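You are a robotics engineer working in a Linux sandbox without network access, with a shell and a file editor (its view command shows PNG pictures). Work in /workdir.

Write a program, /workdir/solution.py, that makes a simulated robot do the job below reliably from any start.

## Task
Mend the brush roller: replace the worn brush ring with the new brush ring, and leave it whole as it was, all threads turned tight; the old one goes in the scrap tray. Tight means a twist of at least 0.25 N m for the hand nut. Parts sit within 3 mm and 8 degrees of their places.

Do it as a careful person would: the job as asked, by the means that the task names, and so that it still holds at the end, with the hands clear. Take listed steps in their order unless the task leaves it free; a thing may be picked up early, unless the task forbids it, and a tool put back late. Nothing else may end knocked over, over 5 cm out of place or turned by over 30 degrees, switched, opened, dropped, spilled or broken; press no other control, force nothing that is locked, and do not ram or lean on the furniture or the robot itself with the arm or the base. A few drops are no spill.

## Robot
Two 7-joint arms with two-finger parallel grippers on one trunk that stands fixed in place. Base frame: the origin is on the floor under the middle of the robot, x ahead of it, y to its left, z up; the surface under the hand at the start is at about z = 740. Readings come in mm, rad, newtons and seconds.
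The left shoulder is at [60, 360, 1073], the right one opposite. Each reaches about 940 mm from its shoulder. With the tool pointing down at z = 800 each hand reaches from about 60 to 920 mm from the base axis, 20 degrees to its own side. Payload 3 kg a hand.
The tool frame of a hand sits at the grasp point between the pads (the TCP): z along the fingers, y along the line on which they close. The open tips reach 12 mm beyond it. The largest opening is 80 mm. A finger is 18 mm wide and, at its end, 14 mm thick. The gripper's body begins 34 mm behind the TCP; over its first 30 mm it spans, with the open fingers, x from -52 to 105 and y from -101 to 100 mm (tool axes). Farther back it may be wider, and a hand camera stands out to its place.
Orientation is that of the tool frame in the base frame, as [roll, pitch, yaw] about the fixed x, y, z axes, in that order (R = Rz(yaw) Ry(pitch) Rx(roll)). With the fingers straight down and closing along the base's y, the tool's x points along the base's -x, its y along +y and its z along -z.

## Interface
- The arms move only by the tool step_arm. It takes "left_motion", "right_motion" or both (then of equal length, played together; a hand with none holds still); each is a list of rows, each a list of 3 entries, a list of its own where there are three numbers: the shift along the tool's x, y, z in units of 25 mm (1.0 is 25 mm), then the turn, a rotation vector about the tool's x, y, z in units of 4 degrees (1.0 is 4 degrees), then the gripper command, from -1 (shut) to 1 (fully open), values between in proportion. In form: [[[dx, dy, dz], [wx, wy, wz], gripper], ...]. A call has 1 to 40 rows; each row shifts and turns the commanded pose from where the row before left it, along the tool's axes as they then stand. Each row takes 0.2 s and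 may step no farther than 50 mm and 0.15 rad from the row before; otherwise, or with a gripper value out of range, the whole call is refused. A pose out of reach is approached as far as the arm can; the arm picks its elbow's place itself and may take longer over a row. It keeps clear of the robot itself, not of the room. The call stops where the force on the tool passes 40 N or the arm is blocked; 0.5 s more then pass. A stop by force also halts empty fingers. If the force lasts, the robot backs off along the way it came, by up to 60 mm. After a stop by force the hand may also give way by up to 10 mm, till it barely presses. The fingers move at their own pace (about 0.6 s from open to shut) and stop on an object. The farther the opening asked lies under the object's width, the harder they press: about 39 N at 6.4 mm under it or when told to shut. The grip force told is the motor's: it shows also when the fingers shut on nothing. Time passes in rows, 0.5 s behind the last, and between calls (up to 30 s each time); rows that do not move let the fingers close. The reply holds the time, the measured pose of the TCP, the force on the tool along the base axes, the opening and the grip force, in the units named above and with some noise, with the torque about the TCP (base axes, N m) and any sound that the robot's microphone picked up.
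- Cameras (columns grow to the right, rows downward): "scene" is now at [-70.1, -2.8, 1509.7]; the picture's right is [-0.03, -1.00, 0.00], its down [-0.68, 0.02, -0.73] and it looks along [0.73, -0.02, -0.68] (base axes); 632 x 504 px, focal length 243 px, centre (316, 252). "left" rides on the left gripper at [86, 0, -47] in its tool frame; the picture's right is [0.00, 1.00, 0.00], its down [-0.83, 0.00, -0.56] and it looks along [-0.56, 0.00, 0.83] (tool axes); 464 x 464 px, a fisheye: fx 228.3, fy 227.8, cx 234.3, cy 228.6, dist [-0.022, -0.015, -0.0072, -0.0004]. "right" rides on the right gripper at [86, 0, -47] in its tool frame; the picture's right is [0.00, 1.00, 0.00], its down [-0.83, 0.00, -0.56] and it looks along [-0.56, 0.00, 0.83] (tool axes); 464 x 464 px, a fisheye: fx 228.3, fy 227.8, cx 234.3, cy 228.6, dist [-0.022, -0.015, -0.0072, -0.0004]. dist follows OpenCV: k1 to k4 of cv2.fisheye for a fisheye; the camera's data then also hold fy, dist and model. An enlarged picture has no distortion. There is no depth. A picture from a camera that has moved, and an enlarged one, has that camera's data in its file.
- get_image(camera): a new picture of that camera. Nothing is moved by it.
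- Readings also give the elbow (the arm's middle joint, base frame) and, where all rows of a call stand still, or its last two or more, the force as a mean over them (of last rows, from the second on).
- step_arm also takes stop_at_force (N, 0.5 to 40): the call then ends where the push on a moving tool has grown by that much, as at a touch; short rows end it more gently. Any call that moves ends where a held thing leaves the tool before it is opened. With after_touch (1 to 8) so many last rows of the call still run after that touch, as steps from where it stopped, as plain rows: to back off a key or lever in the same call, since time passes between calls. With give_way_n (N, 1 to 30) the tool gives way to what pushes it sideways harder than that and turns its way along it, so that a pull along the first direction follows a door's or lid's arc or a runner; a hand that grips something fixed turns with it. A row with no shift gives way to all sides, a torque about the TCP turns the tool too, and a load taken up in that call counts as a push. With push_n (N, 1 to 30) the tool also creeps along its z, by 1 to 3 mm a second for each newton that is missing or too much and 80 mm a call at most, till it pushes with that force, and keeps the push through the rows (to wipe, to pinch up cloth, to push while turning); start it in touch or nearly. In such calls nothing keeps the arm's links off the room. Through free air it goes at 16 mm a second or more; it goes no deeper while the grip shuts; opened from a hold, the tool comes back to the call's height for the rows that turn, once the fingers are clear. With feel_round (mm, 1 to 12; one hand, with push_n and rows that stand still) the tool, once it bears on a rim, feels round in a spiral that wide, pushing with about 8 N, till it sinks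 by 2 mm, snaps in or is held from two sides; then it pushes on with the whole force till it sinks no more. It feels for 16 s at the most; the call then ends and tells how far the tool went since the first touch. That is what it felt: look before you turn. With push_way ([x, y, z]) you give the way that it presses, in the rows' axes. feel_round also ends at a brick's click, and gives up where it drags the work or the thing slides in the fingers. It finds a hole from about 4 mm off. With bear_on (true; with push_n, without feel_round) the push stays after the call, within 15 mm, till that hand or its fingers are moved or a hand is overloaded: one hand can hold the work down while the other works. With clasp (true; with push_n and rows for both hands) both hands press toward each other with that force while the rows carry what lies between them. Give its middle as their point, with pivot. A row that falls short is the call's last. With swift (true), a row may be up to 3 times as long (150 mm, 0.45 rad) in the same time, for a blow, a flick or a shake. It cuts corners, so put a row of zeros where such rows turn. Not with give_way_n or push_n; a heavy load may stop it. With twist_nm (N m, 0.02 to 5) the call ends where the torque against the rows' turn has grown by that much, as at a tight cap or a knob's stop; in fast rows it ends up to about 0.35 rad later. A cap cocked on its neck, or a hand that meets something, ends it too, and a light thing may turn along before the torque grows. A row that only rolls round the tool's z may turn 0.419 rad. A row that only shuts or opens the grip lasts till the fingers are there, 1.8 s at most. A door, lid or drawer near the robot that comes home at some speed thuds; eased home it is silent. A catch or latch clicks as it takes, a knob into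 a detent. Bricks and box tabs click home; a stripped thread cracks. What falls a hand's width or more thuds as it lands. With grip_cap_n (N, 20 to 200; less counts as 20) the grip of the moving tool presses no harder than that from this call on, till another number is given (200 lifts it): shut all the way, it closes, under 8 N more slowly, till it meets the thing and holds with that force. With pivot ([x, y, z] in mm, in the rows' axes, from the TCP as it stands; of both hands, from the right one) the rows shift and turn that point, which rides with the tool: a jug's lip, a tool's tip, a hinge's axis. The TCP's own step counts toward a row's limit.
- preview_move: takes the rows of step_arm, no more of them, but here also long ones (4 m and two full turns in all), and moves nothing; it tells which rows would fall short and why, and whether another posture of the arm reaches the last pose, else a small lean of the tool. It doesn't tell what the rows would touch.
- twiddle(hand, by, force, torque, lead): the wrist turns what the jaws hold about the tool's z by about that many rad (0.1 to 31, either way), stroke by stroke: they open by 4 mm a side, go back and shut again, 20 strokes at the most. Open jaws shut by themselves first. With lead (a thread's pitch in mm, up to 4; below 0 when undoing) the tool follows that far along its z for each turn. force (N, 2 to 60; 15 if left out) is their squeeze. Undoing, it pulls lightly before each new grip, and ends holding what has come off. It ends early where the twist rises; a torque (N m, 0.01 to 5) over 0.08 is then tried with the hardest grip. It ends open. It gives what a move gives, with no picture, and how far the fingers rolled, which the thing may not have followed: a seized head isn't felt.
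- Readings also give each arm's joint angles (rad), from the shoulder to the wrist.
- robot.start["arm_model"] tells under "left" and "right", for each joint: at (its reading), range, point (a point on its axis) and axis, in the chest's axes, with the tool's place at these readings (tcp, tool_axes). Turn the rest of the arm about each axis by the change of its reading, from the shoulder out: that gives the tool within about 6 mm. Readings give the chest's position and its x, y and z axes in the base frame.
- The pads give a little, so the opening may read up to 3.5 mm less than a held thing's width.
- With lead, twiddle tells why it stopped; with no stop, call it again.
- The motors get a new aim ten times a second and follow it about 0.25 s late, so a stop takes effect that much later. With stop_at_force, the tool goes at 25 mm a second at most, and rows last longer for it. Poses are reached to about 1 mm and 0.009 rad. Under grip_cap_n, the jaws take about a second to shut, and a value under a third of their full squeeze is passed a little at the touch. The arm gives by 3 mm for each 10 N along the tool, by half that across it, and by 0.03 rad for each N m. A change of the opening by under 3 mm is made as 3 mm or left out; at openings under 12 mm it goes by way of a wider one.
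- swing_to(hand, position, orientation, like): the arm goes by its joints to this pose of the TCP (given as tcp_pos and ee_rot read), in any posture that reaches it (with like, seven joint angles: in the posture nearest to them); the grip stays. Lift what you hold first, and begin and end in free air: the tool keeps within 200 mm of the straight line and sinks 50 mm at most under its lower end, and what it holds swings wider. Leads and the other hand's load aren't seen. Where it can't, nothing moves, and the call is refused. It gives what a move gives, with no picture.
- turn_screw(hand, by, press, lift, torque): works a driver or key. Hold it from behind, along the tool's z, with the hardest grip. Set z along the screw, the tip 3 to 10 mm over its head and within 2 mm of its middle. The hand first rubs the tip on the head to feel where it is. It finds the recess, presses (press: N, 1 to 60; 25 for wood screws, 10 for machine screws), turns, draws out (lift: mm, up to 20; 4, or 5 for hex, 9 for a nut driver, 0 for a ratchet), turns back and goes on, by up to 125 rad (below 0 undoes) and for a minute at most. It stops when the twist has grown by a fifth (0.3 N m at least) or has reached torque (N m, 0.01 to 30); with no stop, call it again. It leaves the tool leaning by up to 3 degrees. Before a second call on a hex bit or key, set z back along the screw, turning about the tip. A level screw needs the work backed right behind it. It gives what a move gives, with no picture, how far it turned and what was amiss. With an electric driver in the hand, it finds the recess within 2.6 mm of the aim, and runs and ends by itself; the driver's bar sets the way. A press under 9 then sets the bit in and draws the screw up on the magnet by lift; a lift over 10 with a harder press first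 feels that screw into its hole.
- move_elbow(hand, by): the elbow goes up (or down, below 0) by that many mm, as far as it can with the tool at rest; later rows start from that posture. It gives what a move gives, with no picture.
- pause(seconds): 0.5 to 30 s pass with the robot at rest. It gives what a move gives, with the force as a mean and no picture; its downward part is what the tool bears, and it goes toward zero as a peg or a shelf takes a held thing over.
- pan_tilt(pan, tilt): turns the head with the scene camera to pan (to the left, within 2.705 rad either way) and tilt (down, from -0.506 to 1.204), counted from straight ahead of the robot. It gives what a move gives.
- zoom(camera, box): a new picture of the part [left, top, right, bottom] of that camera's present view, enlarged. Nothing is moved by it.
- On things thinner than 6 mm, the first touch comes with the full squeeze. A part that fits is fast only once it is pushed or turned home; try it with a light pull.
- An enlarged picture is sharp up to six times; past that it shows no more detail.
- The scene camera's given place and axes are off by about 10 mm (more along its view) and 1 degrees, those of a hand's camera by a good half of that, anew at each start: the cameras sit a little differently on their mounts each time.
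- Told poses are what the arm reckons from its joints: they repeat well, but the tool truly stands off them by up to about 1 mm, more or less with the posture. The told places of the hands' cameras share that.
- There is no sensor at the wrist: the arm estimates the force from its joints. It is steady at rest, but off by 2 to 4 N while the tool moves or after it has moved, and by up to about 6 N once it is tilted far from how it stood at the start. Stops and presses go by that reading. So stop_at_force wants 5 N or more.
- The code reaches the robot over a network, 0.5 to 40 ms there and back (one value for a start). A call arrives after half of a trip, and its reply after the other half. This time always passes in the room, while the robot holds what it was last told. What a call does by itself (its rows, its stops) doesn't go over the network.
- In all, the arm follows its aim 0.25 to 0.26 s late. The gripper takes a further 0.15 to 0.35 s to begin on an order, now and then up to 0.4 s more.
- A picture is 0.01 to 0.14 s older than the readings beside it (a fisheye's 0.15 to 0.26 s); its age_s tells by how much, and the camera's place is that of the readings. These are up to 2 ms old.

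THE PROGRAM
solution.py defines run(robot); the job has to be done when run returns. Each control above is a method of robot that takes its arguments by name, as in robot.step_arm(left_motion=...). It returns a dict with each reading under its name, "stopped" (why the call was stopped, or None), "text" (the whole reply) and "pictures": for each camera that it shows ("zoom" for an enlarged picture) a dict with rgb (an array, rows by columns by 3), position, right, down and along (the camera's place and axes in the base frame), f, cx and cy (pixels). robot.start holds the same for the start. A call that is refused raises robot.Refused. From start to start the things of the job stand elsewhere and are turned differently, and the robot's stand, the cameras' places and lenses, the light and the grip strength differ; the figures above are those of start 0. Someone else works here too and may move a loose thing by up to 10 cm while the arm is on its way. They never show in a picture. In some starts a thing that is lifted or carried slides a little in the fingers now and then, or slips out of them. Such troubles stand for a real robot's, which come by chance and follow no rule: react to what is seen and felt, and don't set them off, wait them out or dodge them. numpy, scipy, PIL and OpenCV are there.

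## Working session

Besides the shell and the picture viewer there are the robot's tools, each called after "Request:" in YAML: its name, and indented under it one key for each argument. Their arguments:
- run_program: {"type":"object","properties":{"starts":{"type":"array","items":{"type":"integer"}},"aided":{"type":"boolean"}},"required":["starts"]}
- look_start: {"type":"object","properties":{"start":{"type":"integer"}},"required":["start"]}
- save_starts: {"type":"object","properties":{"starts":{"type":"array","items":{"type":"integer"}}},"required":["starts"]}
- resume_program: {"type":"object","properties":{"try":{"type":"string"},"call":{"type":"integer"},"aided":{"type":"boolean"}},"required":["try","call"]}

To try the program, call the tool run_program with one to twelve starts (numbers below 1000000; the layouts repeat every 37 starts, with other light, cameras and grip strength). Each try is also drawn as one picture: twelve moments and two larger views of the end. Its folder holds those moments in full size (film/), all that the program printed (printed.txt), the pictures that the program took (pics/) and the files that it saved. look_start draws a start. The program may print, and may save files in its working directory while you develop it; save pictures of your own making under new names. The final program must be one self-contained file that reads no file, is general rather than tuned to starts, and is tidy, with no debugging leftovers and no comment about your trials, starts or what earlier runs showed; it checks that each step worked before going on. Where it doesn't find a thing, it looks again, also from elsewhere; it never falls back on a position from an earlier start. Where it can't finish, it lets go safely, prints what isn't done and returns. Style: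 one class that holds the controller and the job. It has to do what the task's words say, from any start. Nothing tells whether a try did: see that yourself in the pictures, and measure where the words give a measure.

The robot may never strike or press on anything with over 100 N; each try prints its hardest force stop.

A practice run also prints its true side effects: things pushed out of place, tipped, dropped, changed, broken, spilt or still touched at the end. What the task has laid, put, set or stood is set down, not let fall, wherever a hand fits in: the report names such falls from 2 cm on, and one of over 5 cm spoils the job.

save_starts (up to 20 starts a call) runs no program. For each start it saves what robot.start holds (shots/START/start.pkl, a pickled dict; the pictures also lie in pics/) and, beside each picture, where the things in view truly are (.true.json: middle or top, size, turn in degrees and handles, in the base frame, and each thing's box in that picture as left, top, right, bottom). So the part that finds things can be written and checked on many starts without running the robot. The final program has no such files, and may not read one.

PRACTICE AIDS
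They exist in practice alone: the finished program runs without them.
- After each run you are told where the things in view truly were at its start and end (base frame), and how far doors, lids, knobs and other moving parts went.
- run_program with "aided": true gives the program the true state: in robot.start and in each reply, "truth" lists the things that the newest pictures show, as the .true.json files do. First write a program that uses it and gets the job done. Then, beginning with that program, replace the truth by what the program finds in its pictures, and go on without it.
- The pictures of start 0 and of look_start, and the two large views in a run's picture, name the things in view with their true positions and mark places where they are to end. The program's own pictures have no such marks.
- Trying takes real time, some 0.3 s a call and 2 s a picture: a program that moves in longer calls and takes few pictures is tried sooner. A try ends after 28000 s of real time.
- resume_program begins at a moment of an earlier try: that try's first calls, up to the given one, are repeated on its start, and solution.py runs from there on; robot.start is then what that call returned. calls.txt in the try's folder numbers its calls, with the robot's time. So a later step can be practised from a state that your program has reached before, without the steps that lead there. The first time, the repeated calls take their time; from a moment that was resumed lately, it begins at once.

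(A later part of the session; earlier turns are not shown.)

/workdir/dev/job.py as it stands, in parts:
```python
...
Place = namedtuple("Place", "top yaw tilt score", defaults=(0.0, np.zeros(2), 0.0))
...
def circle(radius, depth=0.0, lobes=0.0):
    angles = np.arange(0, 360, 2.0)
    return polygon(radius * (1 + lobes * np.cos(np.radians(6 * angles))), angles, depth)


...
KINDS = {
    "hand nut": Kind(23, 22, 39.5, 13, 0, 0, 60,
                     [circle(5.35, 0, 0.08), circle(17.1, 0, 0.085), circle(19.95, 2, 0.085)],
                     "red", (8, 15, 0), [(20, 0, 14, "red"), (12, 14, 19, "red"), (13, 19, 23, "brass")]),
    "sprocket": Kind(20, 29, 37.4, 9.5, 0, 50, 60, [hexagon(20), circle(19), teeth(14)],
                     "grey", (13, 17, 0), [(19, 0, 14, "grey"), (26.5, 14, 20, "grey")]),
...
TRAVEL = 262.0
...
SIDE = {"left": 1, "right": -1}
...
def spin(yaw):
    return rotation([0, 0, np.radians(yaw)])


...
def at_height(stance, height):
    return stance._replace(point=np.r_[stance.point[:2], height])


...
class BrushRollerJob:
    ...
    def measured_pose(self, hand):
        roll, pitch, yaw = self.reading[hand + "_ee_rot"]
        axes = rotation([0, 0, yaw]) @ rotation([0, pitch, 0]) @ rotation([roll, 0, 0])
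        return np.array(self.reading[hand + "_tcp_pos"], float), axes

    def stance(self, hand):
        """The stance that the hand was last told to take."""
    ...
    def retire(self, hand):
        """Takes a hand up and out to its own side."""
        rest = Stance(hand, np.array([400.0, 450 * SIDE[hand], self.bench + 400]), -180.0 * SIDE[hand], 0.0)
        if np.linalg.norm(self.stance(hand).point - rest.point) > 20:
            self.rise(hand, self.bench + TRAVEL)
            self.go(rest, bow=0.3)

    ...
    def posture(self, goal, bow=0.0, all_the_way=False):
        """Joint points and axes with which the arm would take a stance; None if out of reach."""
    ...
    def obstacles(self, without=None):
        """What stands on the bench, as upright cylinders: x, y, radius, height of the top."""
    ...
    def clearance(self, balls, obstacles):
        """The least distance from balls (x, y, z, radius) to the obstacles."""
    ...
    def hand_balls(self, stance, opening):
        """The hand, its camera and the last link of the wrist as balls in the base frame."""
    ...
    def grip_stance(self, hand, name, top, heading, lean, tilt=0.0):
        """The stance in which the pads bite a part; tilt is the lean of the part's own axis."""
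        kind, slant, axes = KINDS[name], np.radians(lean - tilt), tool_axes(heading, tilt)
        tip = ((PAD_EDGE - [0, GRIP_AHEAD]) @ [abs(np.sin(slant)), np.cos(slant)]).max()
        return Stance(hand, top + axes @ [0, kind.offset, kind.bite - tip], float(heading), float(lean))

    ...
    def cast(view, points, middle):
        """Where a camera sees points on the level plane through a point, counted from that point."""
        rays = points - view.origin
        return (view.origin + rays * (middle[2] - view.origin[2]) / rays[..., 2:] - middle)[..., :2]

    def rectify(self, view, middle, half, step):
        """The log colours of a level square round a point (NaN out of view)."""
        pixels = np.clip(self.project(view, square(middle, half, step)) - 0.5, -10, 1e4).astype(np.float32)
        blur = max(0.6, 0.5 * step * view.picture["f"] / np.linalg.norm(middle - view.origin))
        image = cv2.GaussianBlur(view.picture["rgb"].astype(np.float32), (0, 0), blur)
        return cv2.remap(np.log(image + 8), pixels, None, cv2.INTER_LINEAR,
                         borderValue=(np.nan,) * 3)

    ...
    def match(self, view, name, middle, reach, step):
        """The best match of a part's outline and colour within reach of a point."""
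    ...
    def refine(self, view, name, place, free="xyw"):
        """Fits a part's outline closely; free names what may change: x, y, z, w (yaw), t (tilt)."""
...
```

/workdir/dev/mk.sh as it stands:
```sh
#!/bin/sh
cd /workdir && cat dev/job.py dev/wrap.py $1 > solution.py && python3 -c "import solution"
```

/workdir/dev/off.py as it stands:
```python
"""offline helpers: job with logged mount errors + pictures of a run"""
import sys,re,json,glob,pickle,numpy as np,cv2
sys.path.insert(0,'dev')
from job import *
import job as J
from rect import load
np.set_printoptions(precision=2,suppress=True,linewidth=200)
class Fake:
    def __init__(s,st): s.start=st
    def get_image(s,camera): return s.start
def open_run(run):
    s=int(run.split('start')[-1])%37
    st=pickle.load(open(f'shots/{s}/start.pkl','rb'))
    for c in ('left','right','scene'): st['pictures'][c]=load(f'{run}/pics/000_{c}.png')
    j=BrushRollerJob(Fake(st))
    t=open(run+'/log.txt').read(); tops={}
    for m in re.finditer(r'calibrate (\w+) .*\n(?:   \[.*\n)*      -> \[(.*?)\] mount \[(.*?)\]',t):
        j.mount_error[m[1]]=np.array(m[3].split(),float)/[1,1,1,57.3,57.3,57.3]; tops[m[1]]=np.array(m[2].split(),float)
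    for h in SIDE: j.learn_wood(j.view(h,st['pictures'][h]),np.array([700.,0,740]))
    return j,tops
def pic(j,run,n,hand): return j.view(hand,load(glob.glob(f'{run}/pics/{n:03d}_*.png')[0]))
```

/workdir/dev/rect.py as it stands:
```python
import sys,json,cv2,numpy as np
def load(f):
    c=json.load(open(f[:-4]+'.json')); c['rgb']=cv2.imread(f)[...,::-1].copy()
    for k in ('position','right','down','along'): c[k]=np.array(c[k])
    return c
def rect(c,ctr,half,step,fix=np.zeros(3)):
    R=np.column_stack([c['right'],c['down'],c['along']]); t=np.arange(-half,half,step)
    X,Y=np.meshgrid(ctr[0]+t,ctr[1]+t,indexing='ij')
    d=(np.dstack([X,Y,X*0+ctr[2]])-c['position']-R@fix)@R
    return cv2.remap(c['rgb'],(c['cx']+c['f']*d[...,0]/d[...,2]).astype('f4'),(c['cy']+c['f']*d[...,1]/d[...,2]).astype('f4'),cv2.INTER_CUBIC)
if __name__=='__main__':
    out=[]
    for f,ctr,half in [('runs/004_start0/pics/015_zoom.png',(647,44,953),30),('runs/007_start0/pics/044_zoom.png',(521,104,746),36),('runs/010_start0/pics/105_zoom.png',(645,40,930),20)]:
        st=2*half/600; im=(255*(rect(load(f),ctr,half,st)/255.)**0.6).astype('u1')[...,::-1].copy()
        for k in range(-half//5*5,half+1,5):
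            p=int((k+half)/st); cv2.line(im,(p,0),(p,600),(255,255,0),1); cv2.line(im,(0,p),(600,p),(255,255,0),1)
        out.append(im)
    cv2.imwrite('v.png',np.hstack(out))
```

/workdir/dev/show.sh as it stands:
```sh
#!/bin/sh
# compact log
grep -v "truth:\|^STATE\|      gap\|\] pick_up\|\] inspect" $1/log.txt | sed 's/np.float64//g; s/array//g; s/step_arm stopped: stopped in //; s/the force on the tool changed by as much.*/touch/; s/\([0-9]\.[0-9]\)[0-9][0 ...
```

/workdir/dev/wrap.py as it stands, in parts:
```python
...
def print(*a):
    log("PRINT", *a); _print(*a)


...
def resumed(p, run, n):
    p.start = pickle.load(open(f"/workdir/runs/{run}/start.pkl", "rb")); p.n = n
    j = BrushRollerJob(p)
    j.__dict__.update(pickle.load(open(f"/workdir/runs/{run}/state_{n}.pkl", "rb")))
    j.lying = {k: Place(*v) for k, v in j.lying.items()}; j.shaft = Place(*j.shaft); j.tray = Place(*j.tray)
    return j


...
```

Request:
run_program:
  starts: [11,24,13,14,15,16,17,18,19,20,21,22]
  aided: true

```text
start 11: the program ran to its end; ended at 975 s after 320 calls; force stops 0; side effects: none; picture: runs/039_start11/film.png
truly, at the start (base frame, mm): brush ring middle [697.0, 90.0, 790.0], turned -90.0 degrees; brush ring middle [609.0, 243.0, 756.0], turned 161.0 degrees; brush ring middle [697.0, 90.0, 878.0], turned -90.0 degrees; end disc middle [697.0, 90.0, 902.0], turned -90.0 degrees; sprocket middle [697.0, 90.0, 920.0], turned -90.0 degrees; hand nut middle [697.0, 90.0, 941.0], turned -90.0 degrees; worn brush ring middle [697.0, 90.0, 834.0], turned -90.0 degrees; scrap tray top [695.0, -99.0, 744.0], turned -111.0 degrees
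truly, at the end (base frame, mm): brush ring middle [697.0, 90.0, 790.0], turned -90.0 degrees; brush ring middle [697.0, 90.0, 834.0], turned 150.0 degrees; brush ring middle [697.0, 90.0, 878.0], turned -90.0 degrees; end disc middle [698.0, 91.0, 902.0], turned -90.0 degrees; sprocket middle [697.0, 90.0, 920.0], turned -90.0 degrees; hand nut middle [697.0, 90.0, 941.0], turned -152.0 degrees; worn brush ring middle [696.0, -97.0, 760.0], turned -89.0 degrees; scrap tray top [695.0, -99.0, 744.0], turned -111.0 degrees
done: the roller has its new ring and the worn one is in the scrap tray
END 320 calls, clock 975.4 cpu 31

start 24: the program ran to its end; ended at 1019 s after 353 calls; force stops 0; side effects: none; picture: runs/039_start24/film.png
truly, at the start (base frame, mm): brush ring middle [697.0, 90.0, 790.0], turned -90.0 degrees; brush ring middle [849.0, 200.0, 756.0], turned 81.0 degrees; brush ring middle [697.0, 90.0, 878.0], turned -90.0 degrees; end disc middle [697.0, 90.0, 902.0], turned -90.0 degrees; sprocket middle [697.0, 90.0, 920.0], turned -90.0 degrees; hand nut middle [697.0, 90.0, 941.0], turned -90.0 degrees; worn brush ring middle [697.0, 90.0, 834.0], turned -90.0 degrees; scrap tray top [685.0, -164.0, 744.0], turned -116.0 degrees; scrap tray middle [685.0, -164.0, 757.0], turned -116.0 degrees; soft finger middle [716.0, 558.0, 797.0], turned -90.0 degrees
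truly, at the end (base frame, mm): brush ring middle [697.0, 90.0, 790.0], turned -90.0 degrees; brush ring middle [697.0, 90.0, 834.0], turned 30.0 degrees; brush ring middle [697.0, 90.0, 878.0], turned -90.0 degrees; end disc middle [698.0, 91.0, 902.0], turned -92.0 degrees; sprocket middle [697.0, 90.0, 920.0], turned -90.0 degrees; hand nut middle [697.0, 90.0, 941.0], turned -147.0 degrees; worn brush ring middle [685.0, -163.0, 760.0], turned -90.0 degrees; scrap tray top [685.0, -164.0, 744.0], turned -116.0 degrees
truly, parts that move: way bar (green end pushed in: it drives in; red: o slides from -5 (shut) to 5 (open) mm: 5 at the start, 5 to 5 on the way, 5 at the end
trying again: the end disc slipped out of the fingers
trying again: the worn ring slipped out of the fingers
done: the roller has its new ring and the worn one is in the scrap tray
END 353 calls, clock 1018.5 cpu 33

start 13: the program ran to its end; ended at 996 s after 335 calls; force stops 0; side effects: none; picture: runs/039_start13/film.png
truly, at the start (base frame, mm): brush ring middle [747.0, -60.0, 790.0], turned -90.0 degrees; brush ring middle [812.0, 224.0, 756.0], turned 18.0 degrees; brush ring middle [747.0, -60.0, 878.0], turned -90.0 degrees; end disc middle [747.0, -60.0, 902.0], turned -90.0 degrees; sprocket middle [747.0, -60.0, 920.0], turned -90.0 degrees; hand nut middle [747.0, -60.0, 941.0], turned -90.0 degrees; worn brush ring middle [747.0, -60.0, 834.0], turned -90.0 degrees; scrap tray top [832.0, -275.0, 744.0], turned -60.0 degrees; scrap tray middle [832.0, -275.0, 757.0], turned -60.0 degrees
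truly, at the end (base frame, mm): brush ring middle [747.0, -60.0, 790.0], turned -90.0 degrees; brush ring middle [747.0, -59.0, 834.0], turned 30.0 degrees; brush ring middle [747.0, -59.0, 878.0], turned -90.0 degrees; end disc middle [747.0, -60.0, 902.0], turned -90.0 degrees; sprocket middle [747.0, -59.0, 920.0], turned -90.0 degrees; hand nut middle [747.0, -60.0, 941.0], turned 43.0 degrees; worn brush ring middle [836.0, -273.0, 760.0], turned -91.0 degrees; scrap tray top [832.0, -275.0, 744.0], turned -60.0 degrees
done: the roller has its new ring and the worn one is in the scrap tray
END 335 calls, clock 995.9 cpu 30

start 14: the program ran to its end; ended at 1555 s after 581 calls; force stops 0; side effects: none; picture: runs/039_start14/film.png
truly, at the start (base frame, mm): brush ring middle [647.0, 40.0, 790.0], turned -90.0 degrees; brush ring middle [544.0, 177.0, 756.0], turned 0.0 degrees; brush ring middle [647.0, 40.0, 878.0], turned -90.0 degrees; end disc middle [647.0, 40.0, 902.0], turned -90.0 degrees; sprocket middle [647.0, 40.0, 920.0], turned -90.0 degrees; hand nut middle [647.0, 40.0, 941.0], turned -90.0 degrees; worn brush ring middle [647.0, 40.0, 834.0], turned -90.0 degrees; scrap tray top [676.0, -205.0, 744.0], turned -57.0 degrees; scrap tray middle [676.0, -205.0, 757.0], turned -57.0 degrees
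truly, at the end (base frame, mm): brush ring middle [647.0, 40.0, 790.0], turned -90.0 degrees; brush ring middle [647.0, 40.0, 834.0], turned -34.0 degrees; brush ring middle [647.0, 40.0, 878.0], turned -89.0 degrees; end disc middle [647.0, 40.0, 902.0], turned -90.0 degrees; sprocket middle [647.0, 40.0, 920.0], turned -90.0 degrees; hand nut middle [647.0, 40.0, 941.0], turned 159.0 degrees; worn brush ring middle [680.0, -204.0, 760.0], turned -90.0 degrees; scrap tray top [676.0, -205.0, 744.0], turned -57.0 degrees; air elbow middle [571.0, 532.0, 764.0], turned -90.0 degrees; air elbow middle [571.0, 580.0, 764.0], turned -90.0 degrees; soft finger middle [666.0, 508.0, 797.0], turned -90.0 degrees; soft finger middle [666.0, 566.0, 797.0], turned -90.0 degrees
trying again: the top ring slipped out of the fingers
trying again: the sprocket cannot be taken up
trying again: the sprocket cannot be taken up
trying again: the hand nut slipped out of the fingers
trying again: the upturned hand nut was missed by the jaws
trying again: the upturned hand nut was missed by the jaws
trying again: the hand nut slipped out of the fingers
done: the roller has its new ring and the worn one is in the scrap tray
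END 581 calls, clock 1554.8 cpu 46

start 15: the program ran to its end; ended at 1119 s after 382 calls; force stops 0; side effects: none; picture: runs/039_start15/film.png
truly, at the start (base frame, mm): brush ring middle [747.0, 90.0, 790.0], turned -90.0 degrees; brush ring middle [813.0, 447.0, 756.0], turned -100.0 degrees; brush ring middle [747.0, 90.0, 878.0], turned -90.0 degrees; end disc middle [747.0, 90.0, 902.0], turned -90.0 degrees; sprocket middle [747.0, 90.0, 920.0], turned -90.0 degrees; hand nut middle [747.0, 90.0, 941.0], turned -90.0 degrees; worn brush ring middle [747.0, 90.0, 834.0], turned -90.0 degrees; scrap tray top [757.0, -138.0, 744.0], turned -58.0 degrees
truly, at the end (base frame, mm): brush ring middle [747.0, 90.0, 790.0], turned -90.0 degrees; brush ring middle [747.0, 90.0, 834.0], turned -90.0 degrees; brush ring middle [747.0, 90.0, 878.0], turned -89.0 degrees; end disc middle [747.0, 90.0, 902.0], turned -90.0 degrees; sprocket middle [747.0, 91.0, 920.0], turned -89.0 degrees; hand nut middle [747.0, 90.0, 941.0], turned 90.0 degrees; worn brush ring middle [751.0, -132.0, 760.0], turned 30.0 degrees; scrap tray top [757.0, -138.0, 744.0], turned -58.0 degrees
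trying again: the hand nut slipped out of the fingers
trying again: the top ring slipped out of the fingers
done: the roller has its new ring and the worn one is in the scrap tray
END 382 calls, clock 1119.4 cpu 40

start 16: the program ran to its end; ended at 973 s after 318 calls; force stops 0; side effects: none; picture: runs/039_start16/film.png
truly, at the start (base frame, mm): brush ring middle [747.0, 40.0, 790.0], turned -90.0 degrees; brush ring middle [565.0, 59.0, 756.0], turned -48.0 degrees; brush ring middle [747.0, 40.0, 878.0], turned -90.0 degrees; end disc middle [747.0, 40.0, 902.0], turned -90.0 degrees; sprocket middle [747.0, 40.0, 920.0], turned -90.0 degrees; hand nut middle [747.0, 40.0, 941.0], turned -90.0 degrees; worn brush ring middle [747.0, 40.0, 834.0], turned -90.0 degrees; scrap tray top [717.0, -246.0, 744.0], turned -83.0 degrees
truly, at the end (base frame, mm): brush ring middle [747.0, 40.0, 790.0], turned -90.0 degrees; brush ring middle [747.0, 40.0, 834.0], turned -30.0 degrees; brush ring middle [747.0, 40.0, 878.0], turned -90.0 degrees; end disc middle [748.0, 39.0, 902.0], turned -89.0 degrees; sprocket middle [747.0, 40.0, 920.0], turned -90.0 degrees; hand nut middle [747.0, 40.0, 941.0], turned -147.0 degrees; worn brush ring middle [720.0, -247.0, 760.0], turned -90.0 degrees; scrap tray top [717.0, -246.0, 744.0], turned -83.0 degrees
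done: the roller has its new ring and the worn one is in the scrap tray
END 318 calls, clock 973.0 cpu 32

start 17: the program ran to its end; ended at 1248 s after 461 calls; force stops 0; side effects: none; picture: runs/039_start17/film.png
truly, at the start (base frame, mm): brush ring middle [697.0, -110.0, 790.0], turned -90.0 degrees; brush ring middle [709.0, 93.0, 756.0], turned -62.0 degrees; brush ring middle [697.0, -110.0, 878.0], turned -90.0 degrees; end disc middle [697.0, -110.0, 902.0], turned -90.0 degrees; sprocket middle [697.0, -110.0, 920.0], turned -90.0 degrees; hand nut middle [697.0, -110.0, 941.0], turned -90.0 degrees; worn brush ring middle [697.0, -110.0, 834.0], turned -90.0 degrees; scrap tray top [682.0, -290.0, 744.0], turned -103.0 degrees; soft finger middle [716.0, 358.0, 797.0], turned -90.0 degrees; air elbow middle [621.0, 382.0, 764.0], turned -90.0 degrees; electric cross screwdriver middle [816.0, 460.0, 899.0], turned -90.0 degrees; soft finger middle [716.0, 416.0, 797.0], turned -90.0 degrees; air elbow middle [621.0, 430.0, 764.0], turned -90.0 degrees
truly, at the end (base frame, mm): brush ring middle [697.0, -110.0, 790.0], turned -90.0 degrees; brush ring middle [697.0, -110.0, 834.0], turned -90.0 degrees; brush ring middle [697.0, -110.0, 878.0], turned -90.0 degrees; end disc middle [697.0, -111.0, 902.0], turned -92.0 degrees; sprocket middle [697.0, -110.0, 920.0], turned -91.0 degrees; hand nut middle [697.0, -110.0, 941.0], turned 31.0 degrees; worn brush ring middle [686.0, -294.0, 760.0], turned -91.0 degrees; scrap tray top [682.0, -290.0, 744.0], turned -103.0 degrees; air elbow middle [621.0, 430.0, 764.0], turned -90.0 degrees; air elbow middle [621.0, 382.0, 764.0], turned -90.0 degrees
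truly, parts that move: way bar (green end pushed in: it drives in; red: o slides from -5 (shut) to 5 (open) mm: 5 at the start, 5 to 5 on the way, 5 at the end
trying again: the worn ring slipped out of the fingers
trying again: the new ring cannot be taken up
trying again: the top ring slipped out of the fingers
done: the roller has its new ring and the worn one is in the scrap tray
END 461 calls, clock 1247.9 cpu 42

start 18: the program ran to its end; ended at 1094 s after 353 calls; force stops 0; side effects: none; picture: runs/039_start18/film.png
truly, at the start (base frame, mm): brush ring middle [747.0, 90.0, 790.0], turned -90.0 degrees; brush ring middle [748.0, 245.0, 756.0], turned 105.0 degrees; brush ring middle [747.0, 90.0, 878.0], turned -90.0 degrees; end disc middle [747.0, 90.0, 902.0], turned -90.0 degrees; sprocket middle [747.0, 90.0, 920.0], turned -90.0 degrees; hand nut middle [747.0, 90.0, 941.0], turned -90.0 degrees; worn brush ring middle [747.0, 90.0, 834.0], turned -90.0 degrees; scrap tray top [770.0, -110.0, 744.0], turned -123.0 degrees
truly, at the end (base frame, mm): brush ring middle [747.0, 90.0, 790.0], turned -90.0 degrees; brush ring middle [748.0, 90.0, 834.0], turned 90.0 degrees; brush ring middle [747.0, 90.0, 878.0], turned -90.0 degrees; end disc middle [747.0, 90.0, 902.0], turned -70.0 degrees; sprocket middle [747.0, 90.0, 920.0], turned -90.0 degrees; hand nut middle [747.0, 90.0, 941.0], turned -137.0 degrees; worn brush ring middle [773.0, -115.0, 760.0], turned -90.0 degrees; scrap tray top [771.0, -111.0, 744.0], turned -123.0 degrees
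trying again: the hand nut slipped out of the fingers
done: the roller has its new ring and the worn one is in the scrap tray
END 353 calls, clock 1093.9 cpu 30

start 19: the program ran to its end; ended at 1006 s after 328 calls; force stops 0; side effects: none; picture: runs/039_start19/film.png
truly, at the start (base frame, mm): brush ring middle [647.0, 40.0, 790.0], turned -90.0 degrees; brush ring middle [520.0, 282.0, 756.0], turned 18.0 degrees; brush ring middle [647.0, 40.0, 878.0], turned -90.0 degrees; end disc middle [647.0, 40.0, 902.0], turned -90.0 degrees; sprocket middle [647.0, 40.0, 920.0], turned -90.0 degrees; hand nut middle [647.0, 40.0, 941.0], turned -90.0 degrees; worn brush ring middle [647.0, 40.0, 834.0], turned -90.0 degrees; scrap tray top [719.0, -228.0, 744.0], turned -87.0 degrees
truly, at the end (base frame, mm): brush ring middle [647.0, 40.0, 790.0], turned -90.0 degrees; brush ring middle [647.0, 41.0, 834.0], turned 30.0 degrees; brush ring middle [647.0, 40.0, 878.0], turned -90.0 degrees; end disc middle [648.0, 41.0, 902.0], turned -89.0 degrees; sprocket middle [647.0, 40.0, 920.0], turned -90.0 degrees; hand nut middle [647.0, 40.0, 941.0], turned -141.0 degrees; worn brush ring middle [721.0, -232.0, 760.0], turned -90.0 degrees; scrap tray top [719.0, -228.0, 744.0], turned -87.0 degrees; air elbow middle [571.0, 532.0, 764.0], turned -90.0 degrees; air elbow middle [571.0, 580.0, 764.0], turned -90.0 degrees; soft finger middle [666.0, 508.0, 797.0], turned -90.0 degrees; soft finger middle [666.0, 566.0, 797.0], turned -90.0 degrees
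done: the roller has its new ring and the worn one is in the scrap tray
END 328 calls, clock 1006.1 cpu 33

start 20: the program ran to its end; ended at 1055 s after 352 calls; force stops 0; side effects: none; picture: runs/039_start20/film.png
truly, at the start (base frame, mm): brush ring middle [797.0, 90.0, 790.0], turned -90.0 degrees; brush ring middle [820.0, 215.0, 756.0], turned 124.0 degrees; brush ring middle [797.0, 90.0, 878.0], turned -90.0 degrees; end disc middle [797.0, 90.0, 902.0], turned -90.0 degrees; sprocket middle [797.0, 90.0, 920.0], turned -90.0 degrees; hand nut middle [797.0, 90.0, 941.0], turned -90.0 degrees; worn brush ring middle [797.0, 90.0, 834.0], turned -90.0 degrees; scrap tray top [775.0, -215.0, 744.0], turned -84.0 degrees
truly, at the end (base frame, mm): brush ring middle [798.0, 90.0, 790.0], turned -90.0 degrees; brush ring middle [797.0, 90.0, 834.0], turned 90.0 degrees; brush ring middle [797.0, 90.0, 878.0], turned -90.0 degrees; end disc middle [797.0, 91.0, 902.0], turned -90.0 degrees; sprocket middle [797.0, 90.0, 920.0], turned -90.0 degrees; hand nut middle [797.0, 90.0, 941.0], turned -146.0 degrees; worn brush ring middle [779.0, -215.0, 760.0], turned -89.0 degrees; scrap tray top [775.0, -215.0, 744.0], turned -84.0 degrees
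done: the roller has its new ring and the worn one is in the scrap tray
END 352 calls, clock 1055.1 cpu 33

start 21: the program ran to its end; ended at 1082 s after 354 calls; force stops 0; side effects: none; picture: runs/039_start21/film.png
truly, at the start (base frame, mm): brush ring middle [647.0, 40.0, 790.0], turned -90.0 degrees; brush ring middle [713.0, 310.0, 756.0], turned -128.0 degrees; brush ring middle [647.0, 40.0, 878.0], turned -90.0 degrees; end disc middle [647.0, 40.0, 902.0], turned -90.0 degrees; sprocket middle [647.0, 40.0, 920.0], turned -90.0 degrees; hand nut middle [647.0, 40.0, 941.0], turned -90.0 degrees; worn brush ring middle [647.0, 40.0, 834.0], turned -90.0 degrees; scrap tray top [765.0, -256.0, 744.0], turned -126.0 degrees; soft finger middle [666.0, 508.0, 797.0], turned -90.0 degrees; electric cross screwdriver middle [766.0, 610.0, 899.0], turned -90.0 degrees; scrap tray middle [765.0, -256.0, 757.0], turned -126.0 degrees; soft finger middle [666.0, 566.0, 797.0], turned -90.0 degrees; air elbow middle [571.0, 532.0, 764.0], turned -90.0 degrees; way bar (green end pushed in: it drives in; red: o middle [761.0, 610.0, 848.0], slid to 5.0 (shut -5.0, open 5.0)
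truly, at the end (base frame, mm): brush ring middle [647.0, 40.0, 790.0], turned -90.0 degrees; brush ring middle [647.0, 40.0, 834.0], turned -150.0 degrees; brush ring middle [647.0, 40.0, 878.0], turned -91.0 degrees; end disc middle [648.0, 41.0, 902.0], turned -90.0 degrees; sprocket middle [647.0, 41.0, 920.0], turned -90.0 degrees; hand nut middle [647.0, 40.0, 941.0], turned -140.0 degrees; worn brush ring middle [762.0, -257.0, 760.0], turned 120.0 degrees; scrap tray top [765.0, -256.0, 744.0], turned -126.0 degrees; air elbow middle [571.0, 532.0, 764.0], turned -90.0 degrees; air elbow middle [571.0, 580.0, 764.0], turned -90.0 degrees; soft finger middle [666.0, 508.0, 797.0], turned -90.0 degrees; soft finger middle [666.0, 566.0, 797.0], turned -90.0 degrees
truly, parts that move: way bar (green end pushed in: it drives in; red: o slides from -5 (shut) to 5 (open) mm: 5 at the start, 5 to 5 on the way, 5 at the end
done: the roller has its new ring and the worn one is in the scrap tray
END 354 calls, clock 1082.2 cpu 34

start 22: the program ran to its end; ended at 1067 s after 364 calls; force stops 0; side effects: none; picture: runs/039_start22/film.png
truly, at the start (base frame, mm): brush ring middle [697.0, -10.0, 790.0], turned -90.0 degrees; brush ring middle [670.0, 223.0, 756.0], turned 152.0 degrees; brush ring middle [697.0, -10.0, 878.0], turned -90.0 degrees; end disc middle [697.0, -10.0, 902.0], turned -90.0 degrees; sprocket middle [697.0, -10.0, 920.0], turned -90.0 degrees; hand nut middle [697.0, -10.0, 941.0], turned -90.0 degrees; worn brush ring middle [697.0, -10.0, 834.0], turned -90.0 degrees; scrap tray top [702.0, -335.0, 744.0], turned -117.0 degrees
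truly, at the end (base frame, mm): brush ring middle [697.0, -10.0, 790.0], turned -90.0 degrees; brush ring middle [697.0, -10.0, 834.0], turned 149.0 degrees; brush ring middle [697.0, -10.0, 878.0], turned -91.0 degrees; end disc middle [698.0, -11.0, 902.0], turned -89.0 degrees; sprocket middle [697.0, -10.0, 920.0], turned -90.0 degrees; hand nut middle [697.0, -10.0, 941.0], turned 40.0 degrees; worn brush ring middle [707.0, -332.0, 760.0], turned -90.0 degrees; scrap tray top [702.0, -335.0, 744.0], turned -117.0 degrees; air elbow middle [621.0, 482.0, 764.0], turned -90.0 degrees; air elbow middle [621.0, 530.0, 764.0], turned -90.0 degrees
done: the roller has its new ring and the worn one is in the scrap tray
END 364 calls, clock 1066.8 cpu 33
```

```bash
cd /workdir; cp dev/job.py dev/job_v6.py; sh dev/show.sh runs/039_start14 170 | grep -n "put_on sprocket" | head -2; sh dev/show.sh runs/039_start14 170 | awk '/put_on sprocket/{f=1} f' | grep -v "touch$" | head -150
```

```text
151:[279 t=738] put_on sprocket
174:[324 t=831] put_on sprocket
[279 t=738] put_on sprocket
[281 t=744] sight left sprocket [487.6 -80.3 759.9]
 -> [487.5 -78.9 759.9] yaw 0.2 tilt [0. 0.] score 0.92 ERR [ 0.5 1.1 -0.1] yawerr 0.2 truetilt 0 cpu 0.2 share 1.00
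[286 t=760] sight right sprocket [487.5 -78.9 759.9]
 -> [487.7 -80.7 759.9] yaw 0.2 tilt [0. 0.] score 0.83 ERR [ 0.7 -0.7 -0.1] yawerr 0.2 truetilt 0 cpu 0.2 share 1.00
[287 t=760] grasp sprocket right 180.2 0
[292 t=768] park right
[292 t=768] set_down [487. -80. 759.9] right 179.7 0.0
[300 t=780] sight right sprocket [487. -80. 759.9]
 -> [486.4 -80.7 759.9] yaw -0.2 tilt [0. 0.] score 0.82 ERR [-0.6 -0.7 -0.1] yawerr -0.2 truetilt 0 cpu 0.2 share 1.00
[305 t=795] sight left sprocket [486.4 -80.7 759.9]
 -> [486.8 -79.6 759.9] yaw -0.2 tilt [0. 0.] score 0.88 ERR [-0.2 0.4 -0.1] yawerr -0.2 truetilt 0 cpu 0.2 share 1.00
[310 t=811] sight right sprocket [486.8 -79.6 759.9]
 -> [486.6 -80.2 759.9] yaw -0.3 tilt [0. 0.] score 0.83 ERR [-0.4 -0.2 -0.1] yawerr -0.3 truetilt 0 cpu 0.2 share 1.00
[311 t=811] grasp sprocket right 179.7 0
[315 t=818] park right
[315 t=818] set_down [487. -80. 759.9] right 179.7 0.0
[323 t=831] sight right sprocket [487. -80. 759.9]
 -> [487.4 -80. 759.9] yaw -0.2 tilt [0. 0.] score 0.83 ERR [ 0.4 0. -0.1] yawerr -0.2 truetilt 0 cpu 0.2 share 1.00
 put_on TROUBLE the sprocket cannot be taken up
PRINT trying again: the sprocket cannot be taken up
[324 t=831] put_on sprocket
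[328 t=846] sight left sprocket [487.4 -80. 759.9]
 -> [487.3 -79.3 759.9] yaw -0.2 tilt [0. 0.] score 0.89 ERR [ 0.3 0.7 -0.1] yawerr -0.2 truetilt 0 cpu 0.2 share 1.00
[333 t=862] sight right sprocket [487.3 -79.3 759.9]
 -> [487.5 -79.9 759.9] yaw -0.2 tilt [0. 0.] score 0.83 ERR [ 0.5 0.1 -0.1] yawerr -0.2 truetilt 0 cpu 0.2 share 1.00
[334 t=862] grasp sprocket right 179.7 0
[338 t=869] park right
[338 t=869] set_down [487. -80. 759.9] right 179.7 0.0
[346 t=882] sight right sprocket [487. -80. 759.9]
 -> [486.8 -81. 759.9] yaw -0.2 tilt [0. 0.] score 0.83 ERR [-0.2 -1. -0.1] yawerr -0.2 truetilt 0 cpu 0.2 share 1.00
[351 t=897] sight left sprocket [486.8 -81. 759.9]
 -> [486.8 -80. 759.9] yaw -0.1 tilt [0. 0.] score 0.89 ERR [-0.2 -0. -0.1] yawerr -0.1 truetilt 0 cpu 0.2 share 1.00
[356 t=913] sight right sprocket [486.8 -80. 759.9]
 -> [486.8 -81. 759.9] yaw -0.2 tilt [0. 0.] score 0.82 ERR [-0.2 -1. -0.1] yawerr -0.2 truetilt 0 cpu 0.2 share 1.00
[357 t=913] grasp sprocket right 179.7 0
[361 t=920] park right
[361 t=920] set_down [487. -80. 759.9] right 179.7 0.0
[369 t=933] sight right sprocket [487. -80. 759.9]
 -> [486.1 -80.7 759.9] yaw -0.1 tilt [0. 0.] score 0.83 ERR [ 0.1 -0.7 -0.1] yawerr -0.1 truetilt 0 cpu 0.2 share 1.00
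 put_on TROUBLE the sprocket cannot be taken up
PRINT trying again: the sprocket cannot be taken up
[370 t=933] put_on sprocket
[371 t=934] sight right sprocket [486.1 -80.7 759.9]
 -> [486. -80.5 759.9] yaw -0.1 tilt [0. 0.] score 0.83 ERR [-0. -0.5 -0.1] yawerr -0.1 truetilt 0 cpu 0.2 share 1.00
[372 t=934] grasp sprocket right 179.8 0
[376 t=941] park right
[376 t=941] set_down [487. -80. 759.9] right 179.7 0.0
[384 t=954] sight right sprocket [487. -80. 759.9]
 -> [487.5 -81.2 759.9] yaw -0.2 tilt [0. 0.] score 0.83 ERR [-0.5 -0.2 -0.1] yawerr -0.2 truetilt 0 cpu 0.2 share 1.00
[389 t=969] sight left sprocket [487.5 -81.2 759.9]
 -> [487.4 -80.5 759.9] yaw -0.1 tilt [0. 0.] score 0.89 ERR [-0.6 0.5 -0.1] yawerr -0.1 truetilt 0 cpu 0.2 share 1.00
[390 t=969] grasp sprocket left -89.8 50
[396 t=980] slide_on sprocket
[396 t=980] line_up sprocket
[398 t=986] sight left sprocket [ 647. 39.3 1003.2] 10 xyzwt
 -> [ 647.4 39.9 1004.1] yaw -1.0 tilt [ 1. -0.4] score 0.64 ERR [ 0.4 -0.1 1.1] yawerr -1.0 truetilt 0 cpu 0.2 share 1.00
[404 t=997] find_on_shaft sprocket
[406 t=999] sight left sprocket [646.8 40. 929.9] 6 xyzw
 -> [646.6 40.5 930.6] yaw -0.1 tilt [0. 0.] score 0.94 ERR [-0.4 0.5 0.6] yawerr -0.1 truetilt 0 cpu 0.2 share 1.00
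[407 t=999] put_on hand nut
[409 t=1008] sight left hand nut [447.9 19.2 762.9]
 -> [447.9 19.2 762.9] yaw -14.7 tilt [0. 0.] score 0.89 ERR [0.9 0.2 0.4] yawerr 0.3 truetilt 0 cpu 0.2 share 1.00
[410 t=1008] grasp hand nut left -194.4 0
[415 t=1016] screw_on
[415 t=1016] line_up hand nut
 SLIP at [448.2, 19.5, 865.0] [400.4, -449.6, 1144.0] 0.0 59.1
 [416 t=1018] row 5 (left hand): the held thing left the tool; the commanded pose is now the measured one
 line_up TROUBLE the hand nut slipped out of the fingers
 screw_on TROUBLE the hand nut slipped out of the fingers
 put_on TROUBLE the hand nut slipped out of the fingers
PRINT trying again: the hand nut slipped out of the fingers
[420 t=1025] search hand nut [448.2 19.5 861. ]
[422 t=1031] candidates left hand nut [448.2 19.5 861. ]
 -> [([428.2, -44.5, 762.9]), ([428.2, -42.5, 751.4])] cpu 1.1
[423 t=1031] examine hand nut [428.2 -44.5 762.9]
[425 t=1036] sight left hand nut [428.2 -44.5 762.9] 30 xyzwt
 -> [425.8 -47.2 760.4] yaw -20.6 tilt [ 1.2 -6. ] score 0.39 ERR [-3.2 -2.2 -2.1] yawerr -1.6 truetilt 180 cpu 0.2 share 0.26
[426 t=1036] sight left upturned hand nut [428.2 -44.5 762.9] 30 xyzwt
 -> [428.1 -45.4 769.8] yaw -19.5 tilt [-1.8 1.7] score 0.66 ERR [-0.9 -0.4 7.3] yawerr -0.5 truetilt 180 cpu 0.3 share 1.00
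 -> True cpu 0.5
[427 t=1036] turn_over upturned hand nut hand nut
[431 t=1052] sight right upturned hand nut [428.1 -45.4 769.8]
 -> [424.3 -44.2 769.8] yaw -27.0 tilt [0. 0.] score 0.60 ERR [-4.7 0.8 7.3] yawerr -8.0 truetilt 180 cpu 0.2 share 1.00
[432 t=1052] grasp upturned hand nut right 152.9 0
[437 t=1061] meeting right hand nut
 -> (Stance(hand='right', point=([447. , -10.5, 889.9]), heading=90.0, lean=90.0), Stance(hand='left', point=([447. , 5.5, 889.9]), heading=-90.0, lean=90.0)) cpu 0.1
[449 t=1105] park right
[449 t=1105] set_down [447. 20. 762.9] right 179.7 0.0
[457 t=1124] sight right upturned hand nut [447. 20. 762.9]
 -> [452.6 18.4 762.9] yaw 8.7 tilt [0. 0.] score 0.56 ERR [-0.4 -0.6 0.4] yawerr 0.7 truetilt 180 cpu 0.2 share 1.00
[458 t=1124] turn_over upturned hand nut hand nut
[462 t=1140] sight left upturned hand nut [452.6 18.4 762.9]
 -> [453.5 19.7 762.9] yaw 8.1 tilt [0. 0.] score 0.48 ERR [0.5 0.7 0.4] yawerr 0.1 truetilt 180 cpu 0.2 share 1.00
[463 t=1140] grasp upturned hand nut left -171.9 0
[470 t=1152] check_neighbours [453.5 19.7 762.9]
 grasp TROUBLE the upturned hand nut was missed by the jaws
 pick_up TROUBLE the upturned hand nut was missed by the jaws
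 turn_over TROUBLE the upturned hand nut was missed by the jaws
PRINT trying again: the upturned hand nut was missed by the jaws
[474 t=1161] search hand nut [453.5 19.7 762.9]
[475 t=1162] candidates left hand nut [453.5 19.7 762.9]
 -> [([452.5, 24.7, 762.9]), ([453.5, 25.7, 751.4])] cpu 1.2
[476 t=1162] examine hand nut [452.5 24.7 762.9]
[478 t=1166] sight left hand nut [452.5 24.7 762.9] 30 xyzwt
 -> [448.1 21.2 768. ] yaw 22.4 tilt [ 10.1 -17. ] score 0.36 ERR [-4.9 -2.8 5.5] yawerr -0.6 truetilt 180 cpu 0.3 share 0.31
[479 t=1166] sight left upturned hand nut [452.5 24.7 762.9] 30 xyzwt
 -> [452.4 24.7 766.8] yaw 22.4 tilt [-2.9 1.8] score 0.67 ERR [-0.6 0.7 4.3] yawerr -0.6 truetilt 180 cpu 0.2 share 1.00
 -> True cpu 0.5
[480 t=1166] turn_over upturned hand nut hand nut
[483 t=1173] sight left upturned hand nut [452.4 24.7 762.9]
 -> [452.9 24. 762.9] yaw 22.6 tilt [0. 0.] score 0.52 ERR [-0.1 0. 0.4] yawerr -0.4 truetilt 180 cpu 0.2 share 1.00
[484 t=1173] grasp upturned hand nut left -157.3 0
[491 t=1185] check_neighbours [452.9 24. 762.9]
 grasp TROUBLE the upturned hand nut was missed by the jaws
 pick_up TROUBLE the upturned hand nut was missed by the jaws
 turn_over TROUBLE the upturned hand nut was missed by the jaws
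PRINT trying again: the upturned hand nut was missed by the jaws
[494 t=1192] search hand nut [452.9 24. 762.9]
[495 t=1193] candidates left hand nut [452.9 24. 762.9]
 -> [([451.9, 24. , 762.9]), ([452.9, 26. , 751.4])] cpu 1.1
[496 t=1193] examine hand nut [451.9 24. 762.9]
[498 t=1198] sight left hand nut [451.9 24. 762.9] 30 xyzwt
 -> [449.3 20.9 760.8] yaw -26.1 tilt [ 8.4 -11.7] score 0.40 ERR [-3.7 -3.1 -1.7] yawerr -3.1 truetilt 180 cpu 0.3 share 0.27
[499 t=1198] sight left upturned hand nut [451.9 24. 762.9] 30 xyzwt
 -> [452.3 23.7 768. ] yaw -22.9 tilt [-2.5 2.4] score 0.70 ERR [-0.7 -0.3 5.5] yawerr 0.1 truetilt 180 cpu 0.2 share 1.00
 -> True cpu 0.5
[500 t=1198] turn_over upturned hand nut hand nut
[503 t=1207] sight left upturned hand nut [452.3 23.7 768. ]
 -> [450.9 25. 768. ] yaw -22.2 tilt [0. 0.] score 0.62 ERR [-2.1 1. 5.5] yawerr 0.8 truetilt 180 cpu 0.2 share 1.00
[504 t=1207] grasp upturned hand nut left -202.2 0
[509 t=1216] meeting left hand nut
 -> (Stance(hand='left', point=([447. , 10.5, 889.9]), heading=-90.0, lean=90.0), Stance(hand='right', point=([447. , -5.5, 889.9]), heading=90.0, lean=90.0)) cpu 0.1
[521 t=1258] park right
[521 t=1258] set_down [447. 20. 762.9] right 179.7 0.0
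[530 t=1279] sight right hand nut [447. 20. 762.9]
 -> [450. 19.5 762.9] yaw 0.9 tilt [0. 0.] score 0.89 ERR [ 0. -0.5 0.4] yawerr -0.1 truetilt 0 cpu 0.2 share 1.00
[531 t=1279] put_on hand nut
[535 t=1294] sight left hand nut [450. 19.5 762.9]
 -> [450.6 20.5 762.9] yaw 0.9 tilt [0. 0.] score 0.89 ERR [0.6 0.5 0.4] yawerr -0.1 truetilt 0 cpu 0.2 share 1.00
[536 t=1294] grasp hand nut left -178.8 0
[541 t=1304] screw_on
[541 t=1304] line_up hand nut
 SLIP at [544.8, 29.4, 1005.9] [400.3, -448.9, 1145.7] 0.0 61.6
 [543 t=1308] row 5 (left hand): the held thing left the tool; the commanded pose is now the measured one
 [543] heard: thud
 line_up TROUBLE the hand nut slipped out of the fingers
 screw_on TROUBLE the hand nut slipped out of the fingers
 put_on TROUBLE the hand nut slipped out of the fingers
PRINT trying again: the hand nut slipped out of the fingers
```

```bash
cd /workdir && ls runs/039_start14/pics | grep png | tr '\n' ' ' | cut -d' ' -f60-; grep -c . runs/039_start14/calls.txt; grep -n "zoom\|get_image" runs/039_start14/calls.txt | awk -F: '{print NR": "$2}' | awk '$2>=422 && $2<=505' | tr '\n' ';'
```

```text
336_zoom.png 341_zoom.png 355_zoom.png 360_zoom.png 366_zoom.png 379_zoom.png 384_zoom.png 390_zoom.png 403_zoom.png 405_zoom.png 418_zoom.png 424_zoom.png 433_zoom.png 441_zoom.png 445_zoom.png 458_zoom.png 461_zoom.png 462_zoom.png 467_zoom.png 495_zoom.png 500_zoom.png 513_zoom.png 516_zoom.png 517_zoom.png 521_zoom.png 534_zoom.png 537_zoom.png 538_zoom.png 542_zoom.png 570_zoom.png 575_zoom.png 588_zoom.png 592_zoom.png 593_zoom.png 597_zoom.png 606_zoom.png 617_zoom.png 620_right.png 621_zoom.png 
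581
72: 423 1030.9 s zoom;73: 426 1036.0 s zoom;74: 427 1036.3 s zoom;75: 432 1051.6 s zoom;76: 458 1124.4 s zoom;77: 463 1139.8 s zoom;78: 476 1161.8 s zoom;79: 479 1166.1 s zoom;80: 480 1166.4 s zoom;81: 484 1172.9 s zoom;82: 496 1193.3 s zoom;83: 499 1197.5 s zoom;84: 500 1197.8 s zoom;85: 504 1207.2 s zoom;
```

```bash
cd /workdir && sh dev/show.sh runs/039_start17 170 | awk '/put_on new ring/{f=1} f' | grep -v "touch$" | head -44; grep STATE runs/039_start1[47]/log.txt
```

```text
[188 t=533] put_on new ring
[189 t=539] calibrate left new ring [714.2 98.1 772.1]
 -> [709.2 93.6 772.3] mount [-5.4 -7.2 -7.5 0.6 -0. 0. ] true (([709., 93., 772.]), -62.0, 0)
[221 t=609] sight left new ring [714.2 98.1 772.1]
 -> [708.9 93.6 772.1] yaw 27.7 tilt [0. 0.] score 0.85 ERR [-0.1 0.6 0.1] yawerr -0.3 truetilt 0 cpu 0.4 share 0.98
[222 t=609] grasp new ring left -152.3 0
[227 t=619] park left
[227 t=619] set_down [478.2 120. 772.1] left -180.2 0.0
[234 t=633] sight left new ring [478.2 120. 772.1]
 -> [478. 120. 772.1] yaw -0.4 tilt [0. 0.] score 0.79 ERR [0. 1. 0.1] yawerr 0.6 truetilt 0 cpu 0.4 share 0.97
[239 t=648] sight right new ring [478. 120. 772.1]
 -> [480.4 119. 772.1] yaw -0.1 tilt [0. 0.] score 1.04 ERR [2.4 0. 0.1] yawerr 0.9 truetilt 0 cpu 0.4 share 1.00
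[244 t=664] sight left new ring [480.4 119. 772.1]
 -> [478.1 119.7 772.1] yaw -0.5 tilt [0. 0.] score 0.79 ERR [0.1 0.7 0.1] yawerr 0.5 truetilt 0 cpu 0.4 share 0.97
[245 t=664] grasp new ring left -180.5 0
[249 t=671] park left
[249 t=671] set_down [478.2 120. 772.1] left -180.2 0.0
[256 t=683] sight left new ring [478.2 120. 772.1]
 -> [478.2 120. 772.1] yaw -0.2 tilt [0. 0.] score 0.78 ERR [ 0.2 -0. 0.1] yawerr -0.2 truetilt 0 cpu 0.4 share 0.97
[261 t=698] sight right new ring [478.2 120. 772.1]
 -> [480. 119.4 772.1] yaw -0.0 tilt [0. 0.] score 1.02 ERR [ 2. -0.6 0.1] yawerr -0.0 truetilt 0 cpu 0.4 share 1.00
 put_on TROUBLE the new ring cannot be taken up
PRINT trying again: the new ring cannot be taken up
[262 t=698] put_on new ring
[266 t=714] sight left new ring [480. 119.4 772.1]
 -> [478.3 120. 772.1] yaw -0.2 tilt [0. 0.] score 0.80 ERR [0.3 0. 0.1] yawerr -0.2 truetilt 0 cpu 0.4 share 0.97
[267 t=714] grasp new ring left -180.1 0
[271 t=721] park left
[271 t=721] set_down [478.2 120. 772.1] left -180.2 0.0
[278 t=733] sight left new ring [478.2 120. 772.1]
 -> [478.3 120.2 772.1] yaw -0.1 tilt [0. 0.] score 0.77 ERR [0.3 0.2 0.1] yawerr -0.1 truetilt 0 cpu 0.4 share 0.97
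[283 t=748] sight right new ring [478.3 120.2 772.1]
 -> [479.8 119.7 772.1] yaw -0.0 tilt [0. 0.] score 1.05 ERR [ 1.8 -0.3 0.1] yawerr -0.0 truetilt 0 cpu 0.4 share 1.00
[288 t=764] sight left new ring [479.8 119.7 772.1]
 -> [478.5 120.3 772.1] yaw -0.1 tilt [0. 0.] score 0.77 ERR [0.5 0.3 0.1] yawerr -0.1 truetilt 0 cpu 0.4 share 0.97
[289 t=764] grasp new ring left -180.1 0
[293 t=771] park left
[293 t=771] set_down [478.2 120. 772.1] left -180.2 0.0
[300 t=783] sight left new ring [478.2 120. 772.1]
 -> [478.6 119.9 772.1] yaw -4.9 tilt [0. 0.] score 0.79 ERR [-0.4 0.9 0.1] yawerr 0.1 truetilt 0 cpu 0.4 share 0.97
[305 t=798] sight right new ring [478.6 119.9 772.1]
 -> [480.3 119.9 772.1] yaw -4.5 tilt [0. 0.] score 1.07 ERR [1.3 0.9 0.1] yawerr 0.5 truetilt 0 cpu 0.4 share 1.00
[306 t=798] grasp new ring right 85.7 62
[310 t=805] slide_on new ring
runs/039_start14/log.txt:STATE 25 take_off ('hand nut',)
runs/039_start14/log.txt:STATE 45 take_off ('sprocket',)
runs/039_start14/log.txt:STATE 65 take_off ('end disc',)
runs/039_start14/log.txt:STATE 84 take_off ('top ring',)
runs/039_start14/log.txt:STATE 106 take_off ('spacer',)
runs/039_start14/log.txt:STATE 125 take_off ('worn ring',)
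runs/039_start14/log.txt:STATE 144 measure_shaft ()
runs/039_start14/log.txt:STATE 148 scrap ()
runs/039_start14/log.txt:STATE 202 put_on ('new ring',)
runs/039_start14/log.txt:STATE 222 put_on ('spacer',)
runs/039_start14/log.txt:STATE 241 put_on ('top ring',)
runs/039_start14/log.txt:STATE 260 put_on ('end disc',)
runs/039_start14/log.txt:STATE 279 put_on ('sprocket',)
runs/039_start14/log.txt:STATE 407 put_on ('hand nut',)
runs/039_start14/log.txt:STATE 575 check_scrap ()
runs/039_start17/log.txt:STATE 25 take_off ('hand nut',)
runs/039_start17/log.txt:STATE 46 take_off ('sprocket',)
runs/039_start17/log.txt:STATE 65 take_off ('end disc',)
runs/039_start17/log.txt:STATE 85 take_off ('top ring',)
runs/039_start17/log.txt:STATE 104 take_off ('spacer',)
runs/039_start17/log.txt:STATE 123 take_off ('worn ring',)
runs/039_start17/log.txt:STATE 142 measure_shaft ()
runs/039_start17/log.txt:STATE 145 scrap ()
runs/039_start17/log.txt:STATE 188 put_on ('new ring',)
runs/039_start17/log.txt:STATE 321 put_on ('spacer',)
runs/039_start17/log.txt:STATE 340 put_on ('top ring',)
runs/039_start17/log.txt:STATE 378 put_on ('end disc',)
runs/039_start17/log.txt:STATE 417 put_on ('sprocket',)
runs/039_start17/log.txt:STATE 436 put_on ('hand nut',)
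runs/039_start17/log.txt:STATE 455 check_scrap ()
```

```bash
cd /workdir && cat > dev/x7.py <<'E'


def why(j, stance, opening, name):
    ob = j.obstacles(name); balls = j.hand_balls(stance, opening)
    po = j.posture(stance); hi = j.posture(at_height(stance, j.bench + TRAVEL))
    fc = None
    if po is not None:
        points, hinges = po; elbow, wrist = points[3], points[4]
        fa = np.array([np.r_[wrist + s * (elbow - wrist) + o * hinges[5], r] for s in (0, 0.2, 0.4) for o, r in ((0, 62), (-85, 48))])
        fc = j.clearance(fa, ob), elbow, wrist
    return balls[balls[:, 3] == 0, 2].min() - j.bench, j.clearance(balls, ob), po is not None, hi is not None, fc


def experiment(p):
    now = p.start
    j = resumed(p, "039_start17", 188)
    j.reading = now
    j.aim = {h: j.measured_pose(h) for h in SIDE}
    j.lying["new ring"] = Place(np.array([480.4, 119, 772.1]), 0.0)
    print(now["right_joint angles"], now["right_elbow"], j.stance("right"), p.start["arm_model"]["right"]["range"])
    for k in range(2):
        for h in (90, 150, 30):
            print(h, why(j, j.grip_stance("right", "new ring", j.lying["new ring"].top, h, 62), 63, "new ring"))
        j.retire("right")
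E
sh dev/mk.sh dev/x7.py; cat > /tmp/t.py <<'E'
import sys; sys.path.insert(0,'dev')
from off import *
run='runs/039_start14'
j,_=open_run(run)
out=[]
for n,h,top in ((462,'left',(429,-45,762.9)),(500,'left',(453,19,762.9)),(517,'left',(453,24,762.9)),(495,'right',(453,19,762.9))):
    v=pic(j,run,n,h); top=np.array(top)
    pl=j.rectify(v,top,30,0.125)
    im=np.nan_to_num(np.exp(pl)-8)[...,::-1].clip(0,255).astype('u1').copy()
    r=j.refine(v,'upturned hand nut',j.match(v,'upturned hand nut',top,4,0.6),'xyw'); print(r)
    for pts,tg,d in KINDS['upturned hand nut'].outline:
        line=np.c_[pts@spin(r.yaw)[:2,:2].T,np.full(len(pts),-d)]+r.top
        for c in (j.cast(v,line,top)/0.125+240)[::3]: cv2.circle(im,(int(c[1]),int(c[0])),1,(255,255,0),-1)
    out.append(im)
cv2.imwrite('v.png',np.hstack(out))
E
python3 /tmp/t.py
```

```text
Place(top=array([429.34, -44.08, 762.9 ]), yaw=np.float64(-19.745180947281753), tilt=array([0., 0.]), score=np.float64(0.5135869208210861))
Place(top=array([453.46,  19.53, 762.9 ]), yaw=np.float64(8.756256692369504), tilt=array([0., 0.]), score=np.float64(0.47326510934892574))
Place(top=array([452.91,  25.29, 762.9 ]), yaw=np.float64(22.126533357158678), tilt=array([0., 0.]), score=np.float64(0.5647953821442818))
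Place(top=array([452.55,  18.46, 762.9 ]), yaw=np.float64(8.138318172574017), tilt=array([0., 0.]), score=np.float64(0.5567073843613044))
```

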